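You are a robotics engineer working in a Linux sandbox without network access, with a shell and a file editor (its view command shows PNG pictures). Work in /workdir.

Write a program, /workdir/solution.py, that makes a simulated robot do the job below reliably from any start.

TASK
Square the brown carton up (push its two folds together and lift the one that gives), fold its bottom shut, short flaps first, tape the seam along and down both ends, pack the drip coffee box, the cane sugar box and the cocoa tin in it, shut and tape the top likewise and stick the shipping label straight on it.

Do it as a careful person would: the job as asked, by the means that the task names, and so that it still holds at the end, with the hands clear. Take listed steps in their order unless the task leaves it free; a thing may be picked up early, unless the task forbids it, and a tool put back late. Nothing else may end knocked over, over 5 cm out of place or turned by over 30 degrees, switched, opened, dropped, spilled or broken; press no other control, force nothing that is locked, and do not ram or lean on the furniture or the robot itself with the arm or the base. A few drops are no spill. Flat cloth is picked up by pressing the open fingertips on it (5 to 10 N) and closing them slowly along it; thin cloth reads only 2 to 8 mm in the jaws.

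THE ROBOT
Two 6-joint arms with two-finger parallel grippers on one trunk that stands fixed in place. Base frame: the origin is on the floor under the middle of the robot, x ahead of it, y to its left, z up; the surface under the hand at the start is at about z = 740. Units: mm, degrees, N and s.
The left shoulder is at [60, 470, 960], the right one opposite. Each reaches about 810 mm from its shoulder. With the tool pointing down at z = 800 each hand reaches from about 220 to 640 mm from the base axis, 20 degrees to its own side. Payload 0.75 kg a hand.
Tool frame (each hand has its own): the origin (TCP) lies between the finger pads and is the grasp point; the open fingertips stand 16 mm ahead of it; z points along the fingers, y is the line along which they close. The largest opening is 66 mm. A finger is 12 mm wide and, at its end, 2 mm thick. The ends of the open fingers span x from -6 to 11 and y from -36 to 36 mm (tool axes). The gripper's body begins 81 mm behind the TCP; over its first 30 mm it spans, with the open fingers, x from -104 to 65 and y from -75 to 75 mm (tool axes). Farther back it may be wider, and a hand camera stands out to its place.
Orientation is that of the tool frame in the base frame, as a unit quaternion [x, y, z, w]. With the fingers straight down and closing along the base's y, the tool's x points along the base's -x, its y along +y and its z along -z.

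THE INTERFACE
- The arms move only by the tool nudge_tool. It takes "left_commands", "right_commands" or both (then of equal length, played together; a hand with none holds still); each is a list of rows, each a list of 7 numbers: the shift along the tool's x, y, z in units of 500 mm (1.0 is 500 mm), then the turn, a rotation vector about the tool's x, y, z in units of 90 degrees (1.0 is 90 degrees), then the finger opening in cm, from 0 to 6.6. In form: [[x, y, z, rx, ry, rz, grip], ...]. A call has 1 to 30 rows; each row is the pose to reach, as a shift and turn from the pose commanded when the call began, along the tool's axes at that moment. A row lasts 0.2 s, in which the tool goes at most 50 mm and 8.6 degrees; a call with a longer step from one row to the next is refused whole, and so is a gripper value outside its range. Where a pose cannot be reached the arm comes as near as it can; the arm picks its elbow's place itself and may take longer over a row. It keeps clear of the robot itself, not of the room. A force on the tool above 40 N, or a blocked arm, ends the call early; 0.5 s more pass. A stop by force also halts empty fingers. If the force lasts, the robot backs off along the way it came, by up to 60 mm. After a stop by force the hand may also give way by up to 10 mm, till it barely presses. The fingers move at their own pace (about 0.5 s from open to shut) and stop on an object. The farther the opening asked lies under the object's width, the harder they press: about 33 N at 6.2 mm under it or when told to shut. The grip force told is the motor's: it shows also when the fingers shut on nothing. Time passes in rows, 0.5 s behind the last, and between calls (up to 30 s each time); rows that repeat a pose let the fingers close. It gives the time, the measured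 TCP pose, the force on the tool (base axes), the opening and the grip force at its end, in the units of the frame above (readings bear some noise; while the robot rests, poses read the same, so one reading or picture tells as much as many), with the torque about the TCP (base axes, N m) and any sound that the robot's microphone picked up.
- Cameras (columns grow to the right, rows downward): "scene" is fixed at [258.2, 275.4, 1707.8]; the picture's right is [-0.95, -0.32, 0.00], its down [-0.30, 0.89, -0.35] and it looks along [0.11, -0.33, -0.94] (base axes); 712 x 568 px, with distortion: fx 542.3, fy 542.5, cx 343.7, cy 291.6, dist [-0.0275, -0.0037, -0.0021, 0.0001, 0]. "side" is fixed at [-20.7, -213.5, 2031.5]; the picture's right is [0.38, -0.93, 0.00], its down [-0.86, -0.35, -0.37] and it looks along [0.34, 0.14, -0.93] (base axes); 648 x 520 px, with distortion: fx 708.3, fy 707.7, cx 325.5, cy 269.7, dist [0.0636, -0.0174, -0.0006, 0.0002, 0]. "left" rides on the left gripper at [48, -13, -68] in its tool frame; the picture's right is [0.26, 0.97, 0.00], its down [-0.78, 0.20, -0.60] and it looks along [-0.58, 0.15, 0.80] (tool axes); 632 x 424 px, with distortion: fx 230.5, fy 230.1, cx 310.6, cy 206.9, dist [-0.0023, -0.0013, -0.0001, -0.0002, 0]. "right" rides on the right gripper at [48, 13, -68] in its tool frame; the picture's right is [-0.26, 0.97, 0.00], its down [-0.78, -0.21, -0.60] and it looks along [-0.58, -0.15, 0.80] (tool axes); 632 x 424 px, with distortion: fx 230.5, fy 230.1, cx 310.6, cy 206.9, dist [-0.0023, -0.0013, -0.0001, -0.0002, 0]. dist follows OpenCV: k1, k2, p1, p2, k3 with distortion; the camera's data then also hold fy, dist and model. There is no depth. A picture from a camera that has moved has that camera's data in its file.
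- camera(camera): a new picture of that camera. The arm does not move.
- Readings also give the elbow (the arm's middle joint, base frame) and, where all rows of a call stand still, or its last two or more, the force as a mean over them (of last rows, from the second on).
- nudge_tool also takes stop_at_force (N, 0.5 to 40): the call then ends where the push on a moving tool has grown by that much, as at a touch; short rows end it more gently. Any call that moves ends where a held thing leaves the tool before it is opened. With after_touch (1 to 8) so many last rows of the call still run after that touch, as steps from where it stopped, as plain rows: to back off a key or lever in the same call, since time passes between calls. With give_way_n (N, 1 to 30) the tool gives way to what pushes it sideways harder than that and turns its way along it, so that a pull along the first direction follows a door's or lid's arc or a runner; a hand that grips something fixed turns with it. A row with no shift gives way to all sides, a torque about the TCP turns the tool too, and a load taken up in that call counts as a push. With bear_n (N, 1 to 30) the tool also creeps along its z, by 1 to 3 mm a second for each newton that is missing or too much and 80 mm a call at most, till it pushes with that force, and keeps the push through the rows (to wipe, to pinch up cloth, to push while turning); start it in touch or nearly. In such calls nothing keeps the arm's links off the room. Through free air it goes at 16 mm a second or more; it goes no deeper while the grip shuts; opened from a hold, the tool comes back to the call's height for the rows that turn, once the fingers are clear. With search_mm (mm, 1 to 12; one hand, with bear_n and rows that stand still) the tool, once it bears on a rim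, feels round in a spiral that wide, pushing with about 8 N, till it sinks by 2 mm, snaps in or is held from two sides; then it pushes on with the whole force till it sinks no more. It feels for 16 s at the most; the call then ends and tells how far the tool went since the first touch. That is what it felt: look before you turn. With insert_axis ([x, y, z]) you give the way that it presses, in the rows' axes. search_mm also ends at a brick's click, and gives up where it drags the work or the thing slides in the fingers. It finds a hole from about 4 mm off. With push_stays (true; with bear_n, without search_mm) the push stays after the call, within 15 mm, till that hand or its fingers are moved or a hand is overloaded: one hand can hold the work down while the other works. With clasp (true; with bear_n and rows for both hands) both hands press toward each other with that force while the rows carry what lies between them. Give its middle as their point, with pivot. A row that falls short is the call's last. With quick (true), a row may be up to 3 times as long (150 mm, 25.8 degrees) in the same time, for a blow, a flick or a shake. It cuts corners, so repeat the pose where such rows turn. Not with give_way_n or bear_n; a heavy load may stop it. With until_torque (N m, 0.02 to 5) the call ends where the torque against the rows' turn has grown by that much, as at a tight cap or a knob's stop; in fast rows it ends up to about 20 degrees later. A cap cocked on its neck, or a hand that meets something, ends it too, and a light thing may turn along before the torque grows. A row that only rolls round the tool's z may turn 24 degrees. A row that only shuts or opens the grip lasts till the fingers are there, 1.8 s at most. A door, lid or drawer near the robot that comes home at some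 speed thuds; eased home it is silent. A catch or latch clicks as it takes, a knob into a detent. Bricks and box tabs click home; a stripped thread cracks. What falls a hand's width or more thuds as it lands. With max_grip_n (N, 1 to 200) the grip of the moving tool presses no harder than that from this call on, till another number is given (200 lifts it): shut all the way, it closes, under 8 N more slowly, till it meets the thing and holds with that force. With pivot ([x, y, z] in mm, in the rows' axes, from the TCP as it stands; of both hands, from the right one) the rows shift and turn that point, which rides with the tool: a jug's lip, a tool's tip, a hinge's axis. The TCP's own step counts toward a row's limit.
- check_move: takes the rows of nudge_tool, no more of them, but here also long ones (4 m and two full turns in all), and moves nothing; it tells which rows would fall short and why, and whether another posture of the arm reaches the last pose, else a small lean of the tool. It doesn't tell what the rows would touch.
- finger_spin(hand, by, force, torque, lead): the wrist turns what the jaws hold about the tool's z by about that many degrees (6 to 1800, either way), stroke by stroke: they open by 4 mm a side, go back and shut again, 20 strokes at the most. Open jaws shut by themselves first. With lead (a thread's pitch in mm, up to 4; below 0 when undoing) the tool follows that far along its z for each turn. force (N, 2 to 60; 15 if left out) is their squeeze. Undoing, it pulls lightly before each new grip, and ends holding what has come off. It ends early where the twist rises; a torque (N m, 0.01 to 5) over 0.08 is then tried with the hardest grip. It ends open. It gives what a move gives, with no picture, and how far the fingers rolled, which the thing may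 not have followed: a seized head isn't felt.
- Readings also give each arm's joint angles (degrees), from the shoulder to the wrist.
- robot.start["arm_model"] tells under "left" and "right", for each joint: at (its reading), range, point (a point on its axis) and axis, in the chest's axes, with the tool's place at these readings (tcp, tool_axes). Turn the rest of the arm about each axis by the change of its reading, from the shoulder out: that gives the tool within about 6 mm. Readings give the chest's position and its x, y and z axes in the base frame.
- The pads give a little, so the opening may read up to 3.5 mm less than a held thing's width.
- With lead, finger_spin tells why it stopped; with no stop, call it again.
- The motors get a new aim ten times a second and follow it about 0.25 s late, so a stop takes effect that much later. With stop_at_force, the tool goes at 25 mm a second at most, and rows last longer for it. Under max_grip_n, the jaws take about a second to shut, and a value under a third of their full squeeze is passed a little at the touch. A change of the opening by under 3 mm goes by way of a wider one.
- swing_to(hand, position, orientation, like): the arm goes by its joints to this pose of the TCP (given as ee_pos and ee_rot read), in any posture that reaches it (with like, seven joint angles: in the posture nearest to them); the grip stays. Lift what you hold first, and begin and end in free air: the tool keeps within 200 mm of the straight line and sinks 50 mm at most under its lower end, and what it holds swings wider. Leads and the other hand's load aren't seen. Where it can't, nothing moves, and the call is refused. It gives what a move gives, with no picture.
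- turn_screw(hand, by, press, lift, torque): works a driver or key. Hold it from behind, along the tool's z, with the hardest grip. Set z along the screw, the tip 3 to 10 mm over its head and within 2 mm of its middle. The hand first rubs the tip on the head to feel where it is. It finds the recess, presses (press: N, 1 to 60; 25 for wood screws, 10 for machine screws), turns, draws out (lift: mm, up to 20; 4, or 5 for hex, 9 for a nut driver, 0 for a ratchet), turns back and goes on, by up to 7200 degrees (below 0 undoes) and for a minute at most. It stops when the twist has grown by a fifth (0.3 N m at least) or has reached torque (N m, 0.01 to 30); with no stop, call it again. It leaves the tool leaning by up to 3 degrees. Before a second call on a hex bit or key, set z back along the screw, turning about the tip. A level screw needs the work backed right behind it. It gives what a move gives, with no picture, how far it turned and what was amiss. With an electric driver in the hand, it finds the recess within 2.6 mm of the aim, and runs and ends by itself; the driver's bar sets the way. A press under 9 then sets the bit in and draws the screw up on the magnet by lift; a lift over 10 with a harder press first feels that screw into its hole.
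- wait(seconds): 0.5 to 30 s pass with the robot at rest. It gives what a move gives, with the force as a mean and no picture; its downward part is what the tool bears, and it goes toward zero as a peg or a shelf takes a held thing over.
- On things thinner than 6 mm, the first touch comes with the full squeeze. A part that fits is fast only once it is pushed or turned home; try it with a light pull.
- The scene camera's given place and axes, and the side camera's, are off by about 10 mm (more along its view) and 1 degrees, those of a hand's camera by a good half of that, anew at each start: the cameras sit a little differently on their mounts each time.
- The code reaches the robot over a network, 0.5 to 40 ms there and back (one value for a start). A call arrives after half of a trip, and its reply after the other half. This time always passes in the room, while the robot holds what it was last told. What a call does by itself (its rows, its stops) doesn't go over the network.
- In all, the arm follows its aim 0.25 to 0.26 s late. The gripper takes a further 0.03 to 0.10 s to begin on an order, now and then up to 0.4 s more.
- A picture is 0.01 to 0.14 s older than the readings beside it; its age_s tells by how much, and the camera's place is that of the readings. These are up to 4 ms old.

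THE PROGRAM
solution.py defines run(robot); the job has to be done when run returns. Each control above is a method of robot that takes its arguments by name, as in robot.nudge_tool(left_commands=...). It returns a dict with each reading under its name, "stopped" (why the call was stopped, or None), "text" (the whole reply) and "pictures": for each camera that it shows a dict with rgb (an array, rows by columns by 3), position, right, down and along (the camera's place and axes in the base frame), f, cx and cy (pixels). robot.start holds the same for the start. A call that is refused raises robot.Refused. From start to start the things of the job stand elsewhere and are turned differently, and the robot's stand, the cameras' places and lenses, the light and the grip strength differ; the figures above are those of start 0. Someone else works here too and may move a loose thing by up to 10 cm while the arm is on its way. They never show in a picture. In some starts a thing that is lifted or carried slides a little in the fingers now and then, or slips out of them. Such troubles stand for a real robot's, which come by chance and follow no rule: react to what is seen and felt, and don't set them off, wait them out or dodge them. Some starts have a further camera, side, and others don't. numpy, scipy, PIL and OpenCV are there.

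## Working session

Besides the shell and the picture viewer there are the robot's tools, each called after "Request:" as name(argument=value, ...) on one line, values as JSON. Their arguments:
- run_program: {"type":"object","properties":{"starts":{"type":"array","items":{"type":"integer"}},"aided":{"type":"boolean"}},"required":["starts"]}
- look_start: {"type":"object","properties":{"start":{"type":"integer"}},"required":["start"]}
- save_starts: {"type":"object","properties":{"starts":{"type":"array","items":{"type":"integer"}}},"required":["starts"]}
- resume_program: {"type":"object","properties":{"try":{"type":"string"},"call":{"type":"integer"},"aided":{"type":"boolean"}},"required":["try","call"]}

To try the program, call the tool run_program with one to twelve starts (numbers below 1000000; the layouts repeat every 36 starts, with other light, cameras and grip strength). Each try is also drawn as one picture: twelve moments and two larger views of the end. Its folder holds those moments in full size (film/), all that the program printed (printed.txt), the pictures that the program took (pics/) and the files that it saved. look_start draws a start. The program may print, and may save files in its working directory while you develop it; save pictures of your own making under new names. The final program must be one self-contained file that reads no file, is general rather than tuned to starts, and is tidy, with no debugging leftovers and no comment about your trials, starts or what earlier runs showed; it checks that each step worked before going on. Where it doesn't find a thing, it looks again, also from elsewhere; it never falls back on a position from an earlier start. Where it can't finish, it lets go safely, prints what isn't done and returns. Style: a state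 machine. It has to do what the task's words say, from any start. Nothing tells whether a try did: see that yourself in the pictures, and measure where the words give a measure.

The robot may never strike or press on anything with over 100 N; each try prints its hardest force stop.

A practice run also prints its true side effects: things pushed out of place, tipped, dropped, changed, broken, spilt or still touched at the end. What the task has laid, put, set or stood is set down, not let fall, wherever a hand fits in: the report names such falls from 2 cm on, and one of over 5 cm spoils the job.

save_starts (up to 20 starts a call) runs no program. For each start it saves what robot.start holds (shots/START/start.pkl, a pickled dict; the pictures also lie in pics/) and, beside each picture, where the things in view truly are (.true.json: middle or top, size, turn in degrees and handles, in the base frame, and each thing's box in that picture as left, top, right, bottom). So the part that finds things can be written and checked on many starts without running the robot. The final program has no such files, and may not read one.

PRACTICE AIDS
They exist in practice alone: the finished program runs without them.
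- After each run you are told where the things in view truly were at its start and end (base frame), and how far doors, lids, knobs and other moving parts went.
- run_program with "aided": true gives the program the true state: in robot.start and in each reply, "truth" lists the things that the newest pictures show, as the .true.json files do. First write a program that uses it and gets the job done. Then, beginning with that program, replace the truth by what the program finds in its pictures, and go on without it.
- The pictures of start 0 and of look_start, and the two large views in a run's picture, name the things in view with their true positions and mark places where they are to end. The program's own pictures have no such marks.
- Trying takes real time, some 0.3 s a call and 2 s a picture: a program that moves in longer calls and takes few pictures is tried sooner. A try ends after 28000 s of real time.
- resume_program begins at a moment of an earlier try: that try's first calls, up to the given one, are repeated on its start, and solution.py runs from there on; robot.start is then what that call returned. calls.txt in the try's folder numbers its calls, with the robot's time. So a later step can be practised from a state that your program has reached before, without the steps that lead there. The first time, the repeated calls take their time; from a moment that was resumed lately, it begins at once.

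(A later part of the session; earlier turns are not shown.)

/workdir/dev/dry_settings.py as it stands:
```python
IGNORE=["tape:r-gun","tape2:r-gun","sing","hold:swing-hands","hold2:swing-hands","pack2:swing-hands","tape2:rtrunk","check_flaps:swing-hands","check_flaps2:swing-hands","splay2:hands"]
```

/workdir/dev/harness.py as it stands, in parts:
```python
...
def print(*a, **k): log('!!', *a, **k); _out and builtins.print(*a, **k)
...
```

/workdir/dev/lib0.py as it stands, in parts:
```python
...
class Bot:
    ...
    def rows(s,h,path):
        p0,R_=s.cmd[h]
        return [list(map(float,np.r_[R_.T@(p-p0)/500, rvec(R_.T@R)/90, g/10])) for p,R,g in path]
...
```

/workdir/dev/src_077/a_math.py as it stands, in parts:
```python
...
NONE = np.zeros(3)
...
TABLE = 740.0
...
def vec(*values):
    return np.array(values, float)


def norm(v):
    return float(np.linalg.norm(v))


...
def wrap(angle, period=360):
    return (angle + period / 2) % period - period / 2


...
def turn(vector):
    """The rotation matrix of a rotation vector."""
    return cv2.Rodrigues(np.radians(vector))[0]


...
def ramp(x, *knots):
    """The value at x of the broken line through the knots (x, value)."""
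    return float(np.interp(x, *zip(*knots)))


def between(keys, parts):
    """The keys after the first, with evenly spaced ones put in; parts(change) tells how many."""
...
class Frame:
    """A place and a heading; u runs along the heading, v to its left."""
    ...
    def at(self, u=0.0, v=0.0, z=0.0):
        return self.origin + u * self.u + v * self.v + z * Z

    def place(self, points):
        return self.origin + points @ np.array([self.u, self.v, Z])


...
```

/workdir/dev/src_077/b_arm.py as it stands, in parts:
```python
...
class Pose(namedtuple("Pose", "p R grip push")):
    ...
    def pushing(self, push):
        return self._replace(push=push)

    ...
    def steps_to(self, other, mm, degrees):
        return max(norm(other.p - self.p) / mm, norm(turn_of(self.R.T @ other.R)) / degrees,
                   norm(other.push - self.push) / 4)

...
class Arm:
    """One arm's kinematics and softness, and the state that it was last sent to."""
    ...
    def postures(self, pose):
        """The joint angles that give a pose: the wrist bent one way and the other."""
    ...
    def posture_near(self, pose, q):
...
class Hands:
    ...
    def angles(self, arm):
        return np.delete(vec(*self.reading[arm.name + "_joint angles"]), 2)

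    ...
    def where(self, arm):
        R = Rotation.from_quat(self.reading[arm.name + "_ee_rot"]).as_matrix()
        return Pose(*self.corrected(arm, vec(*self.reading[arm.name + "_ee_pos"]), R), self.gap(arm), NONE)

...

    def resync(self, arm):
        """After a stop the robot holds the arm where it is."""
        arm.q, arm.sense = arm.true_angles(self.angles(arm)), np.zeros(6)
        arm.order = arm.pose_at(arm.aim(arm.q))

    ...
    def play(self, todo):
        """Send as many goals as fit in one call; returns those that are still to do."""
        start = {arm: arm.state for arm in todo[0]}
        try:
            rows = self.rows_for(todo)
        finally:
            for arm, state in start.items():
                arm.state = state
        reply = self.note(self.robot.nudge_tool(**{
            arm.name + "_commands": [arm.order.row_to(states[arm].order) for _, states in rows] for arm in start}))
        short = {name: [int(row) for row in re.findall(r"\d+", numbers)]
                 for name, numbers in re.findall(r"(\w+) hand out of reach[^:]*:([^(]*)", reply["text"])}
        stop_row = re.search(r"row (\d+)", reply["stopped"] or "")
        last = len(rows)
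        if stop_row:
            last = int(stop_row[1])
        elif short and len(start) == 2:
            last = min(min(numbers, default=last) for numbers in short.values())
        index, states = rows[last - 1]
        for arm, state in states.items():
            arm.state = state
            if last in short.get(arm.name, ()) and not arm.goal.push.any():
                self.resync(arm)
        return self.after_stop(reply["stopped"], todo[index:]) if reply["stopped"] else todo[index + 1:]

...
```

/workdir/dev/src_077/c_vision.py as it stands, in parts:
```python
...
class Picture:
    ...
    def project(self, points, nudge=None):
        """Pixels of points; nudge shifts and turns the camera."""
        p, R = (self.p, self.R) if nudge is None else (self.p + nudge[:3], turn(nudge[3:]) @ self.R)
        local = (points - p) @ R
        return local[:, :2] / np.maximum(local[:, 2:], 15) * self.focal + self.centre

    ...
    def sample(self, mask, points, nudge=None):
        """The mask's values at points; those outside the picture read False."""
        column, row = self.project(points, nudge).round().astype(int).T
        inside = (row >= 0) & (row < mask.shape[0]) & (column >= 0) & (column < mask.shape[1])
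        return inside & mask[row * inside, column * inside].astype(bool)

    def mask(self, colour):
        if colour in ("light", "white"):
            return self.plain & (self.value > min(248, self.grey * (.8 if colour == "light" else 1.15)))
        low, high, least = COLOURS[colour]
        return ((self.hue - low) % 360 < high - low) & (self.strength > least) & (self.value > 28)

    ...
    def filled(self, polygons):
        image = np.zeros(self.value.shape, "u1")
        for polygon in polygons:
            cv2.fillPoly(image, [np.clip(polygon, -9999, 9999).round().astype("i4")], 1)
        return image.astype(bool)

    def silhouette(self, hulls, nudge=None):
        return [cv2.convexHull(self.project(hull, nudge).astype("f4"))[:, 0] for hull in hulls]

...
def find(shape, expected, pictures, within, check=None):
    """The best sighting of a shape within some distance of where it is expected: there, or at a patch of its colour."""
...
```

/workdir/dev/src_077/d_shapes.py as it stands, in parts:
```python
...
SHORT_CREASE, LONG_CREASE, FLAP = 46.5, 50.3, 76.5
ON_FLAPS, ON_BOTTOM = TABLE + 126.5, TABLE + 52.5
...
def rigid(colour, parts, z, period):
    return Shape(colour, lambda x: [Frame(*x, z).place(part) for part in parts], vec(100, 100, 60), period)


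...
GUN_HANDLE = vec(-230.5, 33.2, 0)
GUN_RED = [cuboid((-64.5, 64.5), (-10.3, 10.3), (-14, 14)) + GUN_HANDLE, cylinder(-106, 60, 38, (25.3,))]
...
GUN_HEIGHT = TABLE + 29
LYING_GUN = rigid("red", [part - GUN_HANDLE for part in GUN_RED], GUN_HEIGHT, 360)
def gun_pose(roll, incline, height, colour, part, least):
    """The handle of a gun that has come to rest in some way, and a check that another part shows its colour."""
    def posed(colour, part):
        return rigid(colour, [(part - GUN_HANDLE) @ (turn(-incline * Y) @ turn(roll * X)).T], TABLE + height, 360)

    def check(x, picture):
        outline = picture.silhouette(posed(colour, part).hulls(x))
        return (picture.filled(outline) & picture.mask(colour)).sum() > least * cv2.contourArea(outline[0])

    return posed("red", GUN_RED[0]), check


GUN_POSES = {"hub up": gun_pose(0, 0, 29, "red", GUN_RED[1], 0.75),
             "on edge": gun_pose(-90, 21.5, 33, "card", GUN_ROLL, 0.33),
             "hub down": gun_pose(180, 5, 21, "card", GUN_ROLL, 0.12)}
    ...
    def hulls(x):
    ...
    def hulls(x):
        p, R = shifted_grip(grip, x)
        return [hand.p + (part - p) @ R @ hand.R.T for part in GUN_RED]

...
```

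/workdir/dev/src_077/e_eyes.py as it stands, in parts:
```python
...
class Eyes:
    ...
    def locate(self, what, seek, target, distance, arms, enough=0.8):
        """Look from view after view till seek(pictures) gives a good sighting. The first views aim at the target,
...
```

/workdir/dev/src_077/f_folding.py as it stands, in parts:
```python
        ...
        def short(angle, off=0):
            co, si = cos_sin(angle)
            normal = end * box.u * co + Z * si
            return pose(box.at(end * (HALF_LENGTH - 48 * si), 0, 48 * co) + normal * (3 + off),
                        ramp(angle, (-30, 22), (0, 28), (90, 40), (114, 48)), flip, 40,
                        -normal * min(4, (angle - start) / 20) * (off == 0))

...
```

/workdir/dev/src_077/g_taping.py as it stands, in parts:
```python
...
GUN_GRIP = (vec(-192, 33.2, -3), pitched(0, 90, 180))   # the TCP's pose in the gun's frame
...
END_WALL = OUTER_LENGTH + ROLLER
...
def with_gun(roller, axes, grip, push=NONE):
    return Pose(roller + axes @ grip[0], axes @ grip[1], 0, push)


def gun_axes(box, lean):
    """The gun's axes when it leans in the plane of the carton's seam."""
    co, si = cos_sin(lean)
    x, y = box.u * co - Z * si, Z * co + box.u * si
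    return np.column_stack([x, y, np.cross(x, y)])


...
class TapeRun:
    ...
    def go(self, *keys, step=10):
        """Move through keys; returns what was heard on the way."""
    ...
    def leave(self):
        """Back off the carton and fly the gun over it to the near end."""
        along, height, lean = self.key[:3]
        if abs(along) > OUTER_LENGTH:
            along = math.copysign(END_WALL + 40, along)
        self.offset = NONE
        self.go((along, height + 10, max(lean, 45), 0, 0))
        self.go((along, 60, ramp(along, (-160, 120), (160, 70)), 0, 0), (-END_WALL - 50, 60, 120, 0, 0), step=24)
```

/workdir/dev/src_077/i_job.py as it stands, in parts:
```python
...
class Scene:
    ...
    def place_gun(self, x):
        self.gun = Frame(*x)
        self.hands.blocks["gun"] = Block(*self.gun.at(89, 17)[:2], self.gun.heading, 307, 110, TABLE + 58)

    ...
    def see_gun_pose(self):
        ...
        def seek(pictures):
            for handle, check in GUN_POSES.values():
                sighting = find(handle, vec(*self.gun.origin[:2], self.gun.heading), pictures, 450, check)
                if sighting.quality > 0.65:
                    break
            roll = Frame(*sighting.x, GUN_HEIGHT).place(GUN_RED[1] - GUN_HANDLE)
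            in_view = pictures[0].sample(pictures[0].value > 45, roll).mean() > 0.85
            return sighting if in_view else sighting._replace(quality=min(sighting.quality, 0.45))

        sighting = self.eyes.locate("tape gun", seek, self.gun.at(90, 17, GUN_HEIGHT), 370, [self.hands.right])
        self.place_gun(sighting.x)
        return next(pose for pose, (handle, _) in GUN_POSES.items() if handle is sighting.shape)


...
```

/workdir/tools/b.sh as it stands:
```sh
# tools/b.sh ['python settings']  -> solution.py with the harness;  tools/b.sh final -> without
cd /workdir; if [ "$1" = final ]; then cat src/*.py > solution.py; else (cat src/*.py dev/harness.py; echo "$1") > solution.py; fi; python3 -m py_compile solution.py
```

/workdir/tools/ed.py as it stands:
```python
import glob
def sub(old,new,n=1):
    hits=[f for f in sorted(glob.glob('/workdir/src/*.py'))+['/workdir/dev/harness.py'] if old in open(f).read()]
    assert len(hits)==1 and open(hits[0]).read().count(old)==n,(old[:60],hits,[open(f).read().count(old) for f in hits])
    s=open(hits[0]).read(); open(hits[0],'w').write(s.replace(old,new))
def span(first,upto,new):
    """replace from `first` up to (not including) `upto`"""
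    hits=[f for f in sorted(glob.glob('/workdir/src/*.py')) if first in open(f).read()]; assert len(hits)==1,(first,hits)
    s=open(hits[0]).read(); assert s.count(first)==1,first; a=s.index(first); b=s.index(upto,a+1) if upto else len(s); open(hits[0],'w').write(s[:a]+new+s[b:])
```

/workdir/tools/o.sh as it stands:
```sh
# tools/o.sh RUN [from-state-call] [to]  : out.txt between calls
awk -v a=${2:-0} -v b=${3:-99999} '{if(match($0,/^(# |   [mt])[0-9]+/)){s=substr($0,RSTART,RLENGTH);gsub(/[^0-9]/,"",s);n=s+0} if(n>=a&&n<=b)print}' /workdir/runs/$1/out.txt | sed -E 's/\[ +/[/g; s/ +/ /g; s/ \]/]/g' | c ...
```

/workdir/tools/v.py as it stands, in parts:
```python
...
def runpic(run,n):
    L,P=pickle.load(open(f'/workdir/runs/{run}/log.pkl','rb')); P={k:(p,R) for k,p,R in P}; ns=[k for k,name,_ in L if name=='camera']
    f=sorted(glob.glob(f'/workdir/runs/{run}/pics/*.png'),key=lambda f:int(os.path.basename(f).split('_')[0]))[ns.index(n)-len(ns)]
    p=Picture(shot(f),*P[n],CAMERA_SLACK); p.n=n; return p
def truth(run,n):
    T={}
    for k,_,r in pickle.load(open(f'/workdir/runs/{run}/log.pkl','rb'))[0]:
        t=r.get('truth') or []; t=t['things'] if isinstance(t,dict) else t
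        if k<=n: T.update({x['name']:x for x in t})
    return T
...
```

```bash
cd /workdir && grep -n "def sample" -A10 src/c_vision.py; cat > /tmp/a5.py <<'E'
exec(open('/workdir/tools/v.py').read())
import re
from multiprocessing import Pool
def work(f):
    t=open(f).read(); run=f.split('/')[-2]; out=[]
    for m in re.finditer(r'find \[(\d+)\] red q (\S+) .*\n\s*= pose (hub up|hub down|on edge) \[\s*(\S+)\s+(\S+?)\s*\] (\S+) true \[(\S+), (\S+), \S+\] (\S+) (\S+)',t):
        n=int(m[1])
        try: p=runpic(run,n)
        except Exception as e: continue
        g=truth(run,30)['red tape gun']; home=vec(*g['handles'][0][:2],g['yaw'])
        s=find(LYING_GUN,home,[p],450,GUN_POSES['hub up'][1])
        end=p.project(Frame(float(m[4]),float(m[5]),float(m[6]),GUN_HEIGHT).place(vec(-64.5,0,0)[None]))[0]
        out.append(f"{run} {n} {m[3]:8s} q {m[2]} tilt {m[10]} olderr {float(m[4])-float(m[7]):.0f} {float(m[5])-float(m[8]):.0f} | new q {s.quality:.2f} err {s.x[0]-float(m[7]):.0f} {s.x[1]-float(m[8]):.0f} {wrap(s.x[2]-float(m[9])):.0f} end px {end.round()}")
    return out
with Pool(4) as P:
    for o in P.map(work,sorted(glob.glob('/workdir/runs/06[78]_*/out.txt')+glob.glob('/workdir/runs/07*/out.txt'))):
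        for l in o: print(l)
E
python3 /tmp/a5.py > /tmp/a5.txt; wc -l /tmp/a5.txt; grep -v 'hub up' /tmp/a5.txt; grep 'hub up' /tmp/a5.txt | sort -k15,15 | head -12;  grep 'hub up' /tmp/a5.txt | tail -12
```

```text
56:    def sample(self, mask, points, nudge=None):
57-        """The mask's values at points; those outside the picture read False."""
58-        column, row = self.project(points, nudge).round().astype(int).T
59-        inside = (row >= 0) & (row < mask.shape[0]) & (column >= 0) & (column < mask.shape[1])
60-        return inside & mask[row * inside, column * inside].astype(bool)
61-
62-    def mask(self, colour):
63-        if colour in ("light", "white"):
64-            return self.plain & (self.value > min(248, self.grey * (.8 if colour == "light" else 1.15)))
65-        low, high, least = COLOURS[colour]
66-        return ((self.hue - low) % 360 < high - low) & (self.strength > least) & (self.value > 28)
0 /tmp/a5.txtmultiprocessing.pool.RemoteTraceback: 
"""
Traceback (most recent call last):
  File "/tmp/a5.py", line 10, in work
    g=truth(run,30)['red tape gun']; home=vec(*g['handles'][0][:2],g['yaw'])
      ~~~~~~~~~~~~~^^^^^^^^^^^^^^^^
KeyError: 'red tape gun'
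"""

The above exception was the direct cause of the following exception:

Traceback (most recent call last):
  File "/tmp/a5.py", line 16, in <module>
    for o in P.map(work,sorted(glob.glob('/workdir/runs/06[78]_*/out.txt')+glob.glob('/workdir/runs/07*/out.txt'))):
             ~~~~~^^^^^^^^^^^^^^^^^^^^^^^^^^^^^^^^^^^^^^^^^^^^^^^^^^^^^^^^^^^^^^^^^^^^^^^^^^^^^^^^^^^^^^^^^^^^^^^^^
KeyError: 'red tape gun'
```

```bash
cd /workdir && sed -i "s/g=truth(run,30)\['red tape gun'\]/g=truth(run,70).get('red tape gun') or truth(run,n)['red tape gun']/" /tmp/a5.py; python3 /tmp/a5.py > /tmp/a5.txt; wc -l /tmp/a5.txt; grep -v 'hub up' /tmp/a5.txt; grep 'hub up' /tmp/a5.txt | sort -k15,15 | head -12;  grep 'hub up' /tmp/a5.txt | tail -8
```

```text
80 /tmp/a5.txt
077_start201 293 hub down q 0.95 tilt 0 olderr 73 13 | new q 0.99 err 7 4 0 end px [275.   4.]
076_start157 493 hub up   q 0.88 tilt 0 olderr -4 4 | new q 0.94 err -6 4 -1 end px [296. 122.]
076_start144 564 hub up   q 0.92 tilt 0 olderr 6 7 | new q 0.95 err 7 6 -0 end px [207.  69.]
077_start203 539 hub up   q 0.92 tilt 0 olderr 18 9 | new q 0.95 err 17 8 0 end px [214.  46.]
075_start27 301 hub up   q 0.94 tilt 0 olderr -3 7 | new q 0.96 err -4 7 -0 end px [204.  67.]
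075_start27 548 hub up   q 0.94 tilt 0 olderr -3 7 | new q 0.96 err -5 7 -0 end px [201.  62.]
075_start60 303 hub up   q 0.93 tilt 0 olderr 2 4 | new q 0.96 err 1 3 -0 end px [222.  21.]
075_start63 304 hub up   q 0.95 tilt 0 olderr -3 8 | new q 0.96 err -4 8 -0 end px [208.  71.]
075_start65 319 hub up   q 0.94 tilt 0 olderr 2 7 | new q 0.96 err 1 6 -0 end px [203.  69.]
075_start76 597 hub up   q 0.94 tilt 0 olderr 8 3 | new q 0.96 err 8 3 0 end px [203.  35.]
076_start146 313 hub up   q 0.93 tilt 0 olderr -13 2 | new q 0.96 err -13 0 -1 end px [200.  96.]
076_start146 560 hub up   q 0.94 tilt 0 olderr -13 2 | new q 0.96 err -13 -0 -1 end px [201.  94.]
076_start147 289 hub up   q 0.94 tilt 0 olderr 15 9 | new q 0.96 err 15 8 1 end px [219.  48.]
077_start206 565 hub up   q 0.97 tilt 0 olderr 9 0 | new q 0.96 err 9 -1 0 end px [225.   2.]
077_start210 305 hub up   q 0.94 tilt 0 olderr 6 8 | new q 0.97 err 7 7 0 end px [222.  48.]
077_start210 565 hub up   q 0.94 tilt 0 olderr 2 11 | new q 0.97 err 3 10 -0 end px [203.  75.]
077_start210 578 hub up   q 0.96 tilt 0 olderr 6 9 | new q 0.98 err 7 7 1 end px [220.  32.]
077_start211 287 hub up   q 0.96 tilt 0 olderr 17 3 | new q 0.97 err 15 3 0 end px [248.   6.]
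077_start211 299 hub up   q 1.00 tilt 0 olderr 14 0 | new q 1.00 err 14 1 0 end px [289. -30.]
077_start211 547 hub up   q 0.95 tilt 0 olderr 16 4 | new q 0.97 err 15 4 1 end px [247.   5.]
077_start211 559 hub up   q 1.00 tilt 0 olderr 14 2 | new q 1.00 err 14 2 0 end px [290. -26.]
```

```bash
cd /workdir && grep -h -B1 '= pose \(hub down\|on edge\)' runs/06[78]_*/out.txt runs/07*/out.txt | grep -v '^--' | cut -c1-110 | paste - - | sed 's/  */ /g' | cut -c1-170; ls runs/073_start53/pics 2>/dev/null | head -3; df -h /workdir | tail -1
```

```text
 find [80] red q 0.85 [ 369.8 -537. 69.5] 0.5s	 = pose on edge [ 369.8 -537. ] 69 true [363.0, -546.0, 772.0] 70.0 90
 find [87] red q 0.86 [ 389.9 -546.5 52.5] 0.4s	 = pose on edge [ 389.9 -546.5] 52 true [384.0, -556.0, 772.0] 54.0 90
 find [94] red q 0.89 [ 405.7 -562.6 36.1] 0.0s	 = pose on edge [ 405.7 -562.6] 36 true [399.0, -570.0, 772.0] 37.0 90
 find [101] red q 0.90 [ 415.5 -578.6 20.3] 0.0s	 = pose on edge [ 415.5 -578.6] 20 true [409.0, -585.0, 772.0] 21.0 90
 find [108] red q 0.89 [ 419.4 -595.6 6.2] 0.0s	 = pose on edge [ 419.4 -595.6] 6 true [412.0, -601.0, 772.0] 6.0 90
 find [115] red q 0.79 [ 420. -614.7 -9.8] 0.5s	 = pose on edge [ 420. -614.7] -10 true [412.0, -619.0, 772.0] -10.0 90
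 find [83] red q 0.88 [ 466.1 -548.2 101.7] 0.6s	 = pose on edge [ 466.1 -548.2] 102 true [453.0, -556.0, 772.0] 102.0 90
 find [103] red q 0.75 [ 492.9 -541.1 87. ] 0.3s	 = pose on edge [ 492.9 -541.1] 87 true [480.0, -551.0, 772.0] 87.0 90
 find [114] red q 0.64 [ 526.9 -545.4 60.1] 0.4s	 = pose hub down [ 526.4 -542.9] 58 true [503.0, -552.0, 772.0] 72.0 90
 find [130] red q 0.63 [ 525.1 -544.9 58.9] 0.5s	 = pose on edge [ 516.2 -541.5] 70 true [501.0, -551.0, 772.0] 71.0 90
 find [138] red q 0.87 [ 539.3 -551.7 52.2] 0.5s	 = pose on edge [ 539.3 -551.7] 52 true [524.0, -562.0, 772.0] 54.0 90
 find [145] red q 0.89 [ 556.4 -567.6 36.7] 0.0s	 = pose on edge [ 556.4 -567.6] 37 true [541.0, -577.0, 772.0] 38.0 90
 find [85] red q 0.93 [ 382.6 -541.4 75.4] 0.0s	 = pose on edge [ 382.6 -541.4] 75 true [380.0, -549.0, 772.0] 77.0 90
 find [92] red q 0.83 [ 404.4 -549.5 59.6] 0.4s	 = pose on edge [ 404.4 -549.5] 60 true [400.0, -555.0, 772.0] 61.0 90
 find [99] red q 0.91 [ 420.9 -564.1 44.1] 0.0s	 = pose on edge [ 420.9 -564.1] 44 true [416.0, -569.0, 772.0] 46.0 90
 find [106] red q 0.91 [ 435.7 -578.8 29. ] 0.0s	 = pose on edge [ 435.7 -578.8] 29 true [430.0, -582.0, 772.0] 30.0 90
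 find [113] red q 0.91 [ 443.9 -594.6 14.4] 0.0s	 = pose on edge [ 443.9 -594.6] 14 true [438.0, -597.0, 772.0] 15.0 90
 find [120] red q 0.90 [ 448. -608.4 2.2] 0.0s	 = pose on edge [ 448. -608.4] 2 true [441.0, -609.0, 772.0] 3.0 90
 find [136] red q 0.84 [ 391.6 -540.6 75.3] 0.4s	 = pose on edge [ 391.6 -540.6] 75 true [385.0, -549.0, 772.0] 76.0 90
 find [129] red q 0.88 [ 407.5 -435.7 98.5] 0.4s	 = pose on edge [ 407.5 -435.7] 98 true [410.0, -548.0, 772.0] 92.0 90
 find [136] red q 0.76 [ 418.2 -535. 89.4] 0.5s	 = pose on edge [ 418.2 -535. ] 89 true [408.0, -549.0, 772.0] 93.0 90
 find [143] red q 0.86 [ 521.3 -549. 70.9] 0.5s	 = pose hub down [ 521.3 -549. ] 71 true [501.0, -556.0, 769.0] 66.0 0
 find [158] red q 0.97 [ 418.8 -586. 30.2] 0.0s	 = pose hub down [ 418.8 -586. ] 30 true [400.0, -592.0, 761.0] 29.0 176
 find [151] red q 0.79 [ 369.2 -531.5 67.9] 0.4s	 = pose on edge [ 369.2 -531.5] 68 true [367.0, -539.0, 772.0] 70.0 90
 find [523] red q 0.89 [ 478.9 -477.6 84.7] 0.0s	 = pose on edge [ 478.9 -477.6] 85 true [478.0, -487.0, 772.0] 86.0 90
 find [630] red q 0.82 [ 609.4 -477.3 117.6] 0.4s	 = pose on edge [ 609.4 -477.3] 118 true [601.0, -488.0, 772.0] 120.0 90
 find [520] red q 0.91 [ 385. -322.8 46.4] 0.0s	 = pose on edge [ 385. -322.8] 46 true [384.0, -332.0, 772.0] 46.0 90
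 find [491] red q 0.87 [ 497.8 -396.2 113.8] 0.4s	 = pose hub down [ 497.8 -396.2] 114 true [498.0, -385.0, 761.0] 114.0 176
 find [543] red q 0.84 [ 487.2 -503.2 84.4] 0.5s	 = pose on edge [ 487.2 -503.2] 84 true [481.0, -515.0, 772.0] 85.0 90
 find [293] red q 0.95 [ 368.7 -477.4 9.7] 0.1s	 = pose hub down [ 368.7 -477.4] 10 true [296.0, -490.0, 769.0] 8.0 0
/dev/vda        252G  4.0G   78G   5% /
```

```bash
cd /workdir && cat > /tmp/a6.py <<'E'
exec(open('/workdir/tools/v.py').read())
arm=Arm('right',1)
def run(box,keys,q=None,step=24):
    top=box.at(z=5.5); out=[]
    for k in between(keys,lambda d:max(2,norm(d[:2])/step,abs(d[2])/4)):
        p=with_gun(top-box.u*k[0]+Z*k[1],gun_axes(box,k[2]),GUN_GRIP)
        q=arm.postures(p)[1] if q is None else arm.posture_near(p,q); out.append(q)
    out=np.array(out); return '%3.0f/%2.0f'%(-out[:,4].max(),abs(np.diff(out,axis=0)).max())
top=lambda a:(a,12,ramp(a,(-97,98),(-83,90),(-20,90),(78,38)))
for name,mid,places in (('bottom',ON_FLAPS,[(378,-55,-56),(378,-35,-56),(348,-115,-56),(378,-115,-56),(408,-115,-56),(348,-55,-56),(365,-55,-48),(365,-55,-64),(378,-55,-45),(378,-55,-68),(350,-90,-45)]),('top',ON_BOTTOM,[(375,-20,-50),(375,-50,-56),(345,-50,-56),(365,-105,-56),(360,-40,-42)])):
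    for pl in places:
        box=Frame(*pl,mid+SHORT_CREASE)
        print(name,pl,'fwd',run(box,[top(a) for a in range(-100,100,10)],step=10),'| back',*[run(box,ks) for ks in ([(160,60,70),(-170,60,120)],[(160,45,70),(-170,45,120)],[(160,50,55),(-60,50,65),(-170,55,120)],[(160,50,50),(-170,50,60),(-170,60,120)],[(160,60,70),(0,60,125),(-170,60,125)],[(160,50,70),(40,50,130),(-170,50,130)])])
E
python3 /tmp/a6.py; grep '= carton' runs/077_start201/out.txt | head -4
```

```text
bottom (378, -55, -56) fwd  29/ 6 | back  22/20  25/18  20/15  19/11  29/12  34/10
bottom (378, -35, -56) fwd  29/ 6 | back  22/19  25/17  21/14  19/11  29/12  34/10
bottom (348, -115, -56) fwd  29/ 7 | back  20/25  24/22  19/18  20/13  27/14  33/11
bottom (378, -115, -56) fwd  29/ 7 | back  21/24  24/21  20/16  21/13  26/14  31/11
bottom (408, -115, -56) fwd  28/ 7 | back  20/22  23/20  20/16  21/13  25/14  29/11
bottom (348, -55, -56) fwd  30/ 6 | back  22/21  25/19  21/15  19/12  30/12  35/10
bottom (365, -55, -48) fwd  28/ 7 | back  20/21  23/19  20/15  21/12  25/14  29/11
bottom (365, -55, -64) fwd  35/ 5 | back  24/20  28/18  23/15  20/12  30/11  35/ 9
bottom (378, -55, -45) fwd  27/ 7 | back  19/21  22/19  19/15  22/12  22/14  26/12
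bottom (378, -55, -68) fwd  38/ 5 | back  26/20  29/18  25/14  22/13  30/10  35/ 9
bottom (350, -90, -45) fwd  29/ 8 | back  19/23  22/21  20/16  23/14  23/16  27/12
top (375, -20, -50) fwd  41/ 5 | back  34/13  37/12  33/ 9  33/ 8  38/ 9  41/ 8
top (375, -50, -56) fwd  44/ 5 | back  37/13  40/12  35/10  34/ 8  42/ 9  46/ 8
top (345, -50, -56) fwd  46/ 5 | back  38/13  41/12  37/10  35/ 8  45/ 9  49/ 8
top (365, -105, -56) fwd  45/ 5 | back  37/14  40/13  36/10  36/ 8  42/10  46/ 9
top (360, -40, -42) fwd  42/ 5 | back  33/13  36/12  34/10  36/ 8  36/10  39/ 9
  = carton [371.5 -57.2 -57.1] flaps [ 0  0  0 -1] err [-0.8  3.5] 0.1 z 866 
  = carton [371.1 -59.8 -52.1] flaps [78 78 50 53] err [1.  3.1] -0.3 z 866 bbf=52 fbf=52 lbf=87 rbf=87
  = carton [372.  -56.7 -52.2] flaps [90 90 90 90] err [0.4 5.2] -0.2 z 866 
  = carton [371.6 -56.9 -52.1] flaps [90 90 90 90] err [1.5 3. ] -0.3 z 866 
```

```bash
cd /workdir && python3 - <<'E'
exec(open('/workdir/tools/ed.py').read())
sub('''        elif short and len(start) == 2:
            last = min(min(numbers, default=last) for numbers in short.values())
        index, states = rows[last - 1]
        for arm, state in states.items():
            arm.state = state
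            if last in short.get(arm.name, ()) and not arm.goal.push.any():
                self.resync(arm)
''','''        elif short:   # a row that falls short ends a call of both hands, and may end one of a single hand
            first = min(min(numbers, default=last) for numbers in short.values())
            if len(start) == 2 or self.distance_to(rows[first - 1][1]) < self.distance_to(rows[-1][1]):
                last = first
        index, states = rows[last - 1]
        for arm, state in states.items():
            arm.state = state
            if last in short.get(arm.name, ()) and not arm.goal.push.any():
                self.resync(arm)
            elif abs(self.angles(arm) - arm.q).max() > 90:   # the wrist has come out bent the other way
                arm.q = arm.posture_near(arm.goal, self.angles(arm))
''')
sub('''    def resync(self, arm):
''','''    def distance_to(self, states):
        return max(self.where(arm).steps_to(state.goal.pushing(NONE), 1, 0.3) for arm, state in states.items())

    def resync(self, arm):
''')
sub('''        self.go((along, 60, ramp(along, (-160, 120), (160, 70)), 0, 0), (-END_WALL - 50, 60, 120, 0, 0), step=24)
''','''        places = along, min(along, 40), -END_WALL - 50
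        self.go(*((place, 60, ramp(place, (40, 130), (160, 70)), 0, 0) for place in places), step=24)
''')
sub('''    """The handle of a gun that has come to rest in some way, and a check that another part shows its colour."""
    def posed(colour, part):
        return rigid(colour, [(part - GUN_HANDLE) @ (turn(-incline * Y) @ turn(roll * X)).T], TABLE + height, 360)

    def check(x, picture):
        outline = picture.silhouette(posed(colour, part).hulls(x))
        return (picture.filled(outline) & picture.mask(colour)).sum() > least * cv2.contourArea(outline[0])

    return posed("red", GUN_RED[0]), check
''','''    """What shows red of a gun that has come to rest in some way, and a check that another part shows its colour."""
    def posed(colour, parts):
        axes = turn(-incline * Y) @ turn(roll * X)
        return rigid(colour, [(part - GUN_HANDLE) @ axes.T for part in parts], TABLE + height, 360)

    def check(x, picture):
        outline = picture.silhouette(posed(colour, [part]).hulls(x))
        return (picture.filled(outline) & picture.mask(colour)).sum() > least * cv2.contourArea(outline[0])

    return posed("red", GUN_RED[:1] if roll else GUN_RED), check
''')
sub('''            for handle, check in GUN_POSES.values():
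                sighting = find(handle, vec(*self.gun.origin[:2], self.gun.heading), pictures, 450, check)
                if sighting.quality > 0.65:
                    break
            roll = Frame(*sighting.x, GUN_HEIGHT).place(GUN_RED[1] - GUN_HANDLE)
            in_view = pictures[0].sample(pictures[0].value > 45, roll).mean() > 0.85
            return sighting if in_view else sighting._replace(quality=min(sighting.quality, 0.45))

        sighting = self.eyes.locate("tape gun", seek, self.gun.at(90, 17, GUN_HEIGHT), 370, [self.hands.right])
        self.place_gun(sighting.x)
        return next(pose for pose, (handle, _) in GUN_POSES.items() if handle is sighting.shape)
''','''            for (shape, check), enough in zip(GUN_POSES.values(), (0.8, 0.65, 0.65)):
                sighting = find(shape, vec(*self.gun.origin[:2], self.gun.heading), pictures, 450, check)
                if sighting.quality > enough:
                    break
            roll = Frame(*sighting.x, GUN_HEIGHT).place(GUN_RED[1] - GUN_HANDLE)
            in_view = pictures[0].sample(pictures[0].value > 45, roll).mean() > 0.85
            return sighting if in_view else sighting._replace(quality=min(sighting.quality, 0.45))

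        sighting = self.eyes.locate("tape gun", seek, self.gun.at(70, 17, GUN_HEIGHT), 385, [self.hands.right])
        self.place_gun(sighting.x)
        return next(pose for pose, (shape, _) in GUN_POSES.items() if shape is sighting.shape)
''')
E
W=170 tools/o.sh 077_start199 60 135 | grep -v '^ find\|^ fit'; sed -n '/def clear_table/,/def carry(/p' src/i_job.py
```

```text
# 64 clear_table t=72 real=111
 enter 65 left room 14 option [0] [36 3 122 12 40 -35]
 m67 l [345 227 817] e[-1 0 1] F[-2 3 0] g66 
 = cane sugar box [350.8 210.] err [-2.2 4.] -1
 m70 l [350 210 780] e[-1 0 0] F[-2 2 1] g62 
 m71 l [349 210 755] e[-2 0 -1] F[1 0 2] g62 
 m72 l [350 210 754] e[-1 0 -2] F[1 0 4] g41 
 m73 l [358 416 858] e[-2 1 -3] F[4 0 -2] g41 
 m74 l [359 416 840] e[-1 1 -1] F[-4 0 0] g41 
 STOP 75 in row 10 (left hand): the force on the tool passed its limit at 41 N (the readings are from
 m75 l [365 415 771] e[0 0 1] F[-1 0 5] g0 
!! clear_table: stopped in row 10 (left hand): the force on the tool passed its limit at 41 N (the readings are from after the stop); the commanded pose is now the measur
 m76 l [361 414 884] e[-1 -1 -1] F[1 0 -2] g0 
# 77 clear_table t=94 real=146
 enter 77 left room 14 option [0] [36 3 123 12 40 -37]
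 m79 l [340 228 816] e[-2 0 0] F[-3 3 1] g66 
 m82 l [342 228 874] e[0 0 -2] F[2 -3 0] g66 
 = cane sugar box [366.3 418.8] err [-1.7 -0.2] -1
 enter 89 left room 14 option [0] [13 -12 140 -6 36 17]
 m92 l [344 418 818] e[-2 0 1] F[-2 0 0] g66 
 = cane sugar box [367.1 422.6] err [-0.9 3.6] -1
 m95 l [368 423 780] e[0 0 0] F[-3 0 1] g62 
 m96 l [366 424 756] e[-1 1 0] F[0 0 2] g62 
 m97 l [366 424 755] e[-1 1 -1] F[-2 0 5] g41 
 m98 l [357 416 859] e[-3 1 -2] F[3 0 -2] g41 
 m99 l [359 415 840] e[-1 0 -1] F[-4 0 0] g41 
 m100 l [358 416 756] e[-2 1 0] F[-2 -1 4] g41 
 m101 l [358 416 755] e[-2 1 -1] F[1 0 1] g52 
 m102 l [359 416 859] e[-1 1 -2] F[4 0 -1] g66 
# 102 clear_table t=126 real=192
 enter 102 left room 14 option [3] [45 26 85 -18 67 86]
 m104 l [436 171 828] e[0 0 2] F[-4 3 1] g66 
 = cocoa tin [453.8 182.6] err [-1.2 4.6] -0
 m107 l [454 182 792] e[1 -1 2] F[-4 2 1] g66 
 m108 l [454 183 766] e[0 0 0] F[-1 -1 2] g66 
 m109 l [453 184 765] e[0 1 -1] F[-3 1 3] g53 
 m110 l [318 311 870] e[-2 1 -1] F[3 -2 -1] g53 
 m111 l [319 311 851] e[-1 1 0] F[-2 2 0] g53 
 m112 l [318 310 766] e[-2 0 0] F[1 0 1] g53 
 m113 l [318 309 766] e[-2 -1 0] F[1 -2 2] g64 
 m114 l [319 310 871] e[-1 0 0] F[3 -2 -1] g64 
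# 114 clear_table t=147 real=222
 enter 114 left room 4 option [2] [17 48 50 32 80 -89]
 m117 l [573 192 824] e[0 -2 3] F[1 0 2] g64 
 = drip coffee box [564.7 160.5] err [-3.3 4.5] -0
 m120 l [565 159 795] e[0 -2 3] F[-7 3 0] g64 
 m121 l [564 159 769] e[-1 -2 1] F[0 0 0] g64 
 m122 l [563 159 767] e[-2 -2 -1] F[-6 3 3] g50 
 STOP 123 in row 8 (left hand): the held thing left the tool; the commanded pose is now the measured o
 m123 l [556 173 883] e[0 0 0] F[-6 2 0] g0 
!! clear_table: stopped in row 8 (left hand): the held thing left the tool; the commanded pose is now the measured one
# 125 clear_table t=163 real=244
 enter 125 left room 4 option [0] [24 51 41 17 85 -79]
 m128 l [570 179 833] e[2 -1 5] F[-4 2 1] g66 
 = drip coffee box [563.7 156.8] err [-1.3 5.8] -1
 m131 l [565 156 794] e[1 -1 2] F[-7 4 1] g66 
 m132 l [563 157 769] e[0 0 1] F[0 -1 1] g66 
 m133 l [563 157 768] e[-1 0 0] F[-2 1 3] g50 
 m134 l [400 325 873] e[0 0 0] F[4 -2 -2] g50 
 m135 l [400 325 854] e[0 0 1] F[-3 2 -1] g50 
    def clear_table(self):
        """Move the goods that are in the way to the left, the nearest first."""
        goods, shoulder = self.scene.goods, self.hands.left.shoulder
        for name in sorted(GOODS, key=lambda name: norm(goods[name].origin - shoulder)):
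            if self.in_the_way(name, 5) and self.may_repeat(name, 4):
                self.park(name)
                return "clear_table"
        return "lay_out"

    def spots(self, name, *ranges):
        """The places in these ranges of x, y and heading, each with the gap that a good there leaves to other things;
        the fingers widen upward, so beside a taller thing it counts for less."""
        good = self.scene.goods[name]
        others = [block for other, block in self.hands.blocks.items() if other != name]
        for place in itertools.product(*ranges):
            spot = Block(*place, *2 * good.half, good.top)
            yield spot, min(spot.gap(other) - np.clip(0.3 * (other.top - spot.top), 0, 15) for other in others)

    def bare_spot(self, name):
        def merit(spot, gap):
            room = min(8, spot.samples()[:, 0].min() - 270, 2 * (gap - 28))
            off_table = 1 - self.eyes.bare[spot.beside(self.eyes.cells) < 8].mean()
            if room < -60 or off_table > 0.3:
                return -math.inf
            askew = abs(spot.heading - heading_of(spot.origin - self.hands.left.shoulder))
            liking = spot.origin[1] - 0.3 * spot.origin[0] - askew
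            return min(room, self.spare_room(spot)) - 300 * off_table + liking / 50

        spots = self.spots(name, range(300, 600, 20), range(190, 420, 15), (-90, -45, 0))
        return max(spots, key=lambda spot: merit(*spot))[0]

    def middle_spot(self, name):
        """A free spot that both hands reach well."""
        spots = self.spots(name, range(330, 480, 20), range(-20, 140, 20), (20, 45))
        return max(spots, key=lambda spot: 5 * min(spot[1], 35) - norm(spot[0].origin - (380, 30, 0)))[0]

    def carry_paths(self, arm, name, ways, target):
        return [carry_path(arm, self.scene.goods[name], target, way) for way in ways]

    def room_to_carry(self, arm, name, ways, target, steps=None):
        paths = [path[:steps] for path in self.carry_paths(arm, name, ways, target)]
        return self.hands.plan(arm, paths, ("carton", name)).room

    def park(self, name):
        """Carry a good to a bare spot; one that the left hand cannot take, the right hand brings nearer."""
        def on_table(spot):
            return Frame(*spot.origin[:2], spot.heading, TABLE)

        hands, scene = self.hands, self.scene
        ways = [Way(pitch, swing, skew, 0, 0, TABLE + 105)
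                for skew in (0, 18) for pitch in (85, 70, 55, 42) for swing in SWINGS[name]]
        arm, spot = hands.left, self.bare_spot(name)
        if (room := self.room_to_carry(arm, name, ways, on_table(spot), 6)) < 3:
            middle = self.middle_spot(name)
            if self.room_to_carry(hands.right, name, ways, on_table(middle)) > room + 1:
                arm, spot = hands.right, middle
        self.carry(arm, name, ways, lambda: on_table(spot))
        scene.goods[name] = hands.blocks[name] = spot
        hands.rest(hands.right)

    def pull_clear(self, name):
        """Drag a good out from under the label or from beside the feeder; a lying tin only along its axis."""
        def merit(shift):
            halfway, there = (Block(*(good.origin + shift * t)[:2], good.heading, *2 * good.half) for t in (.5, 1))
            gaps = [min(map(spot.gap, others)) for spot in (halfway, there)]
            return 3 * min(gaps[0], 0) + min(gaps[1], 35) - norm(shift) / 20 - norm(there.origin - (400, 200, 0)) / 20

        good = self.scene.goods[name]
        others = [block for other, block in self.hands.blocks.items() if other != name]
        turns = (90, -90) if name == TIN and good.half[0] != good.half[1] else range(0, 360, 30)
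        shift = max((far * toward(good.heading + turned) for far in (60, 90, 120) for turned in turns), key=merit)
        drag_good(self.hands, name, good, shift)
        good.origin = good.origin + shift
        self.scene.see_good(name)

    def carry(self, arm, name, ways, target, look_at_target=None):
```

```bash
cd /workdir && tools/b.sh && rm -rf dev/src_078 && cp -r src dev/src_078 && python3 tools/dry.py 4 2>&1 | tail -5; awk 'length>120' src/*.py
```

```text
4 flat [ 375. -155.  -75.] bot [378. -55. -56.] pack [375. -20. -50.] carried 3 calls 426 rows 1943
   stand_up:lroom=-1 shut2:lroom=-4 shut2:ltrunk=-4 stick_label2:hands=-11
   clear_table left cane sugar box to [340. 370.   0.] spare 89
   clear_table left drip coffee box to [480. 355.   0.] spare 132
   clear_table left cocoa tin to [320. 265. -45.] spare 9
```

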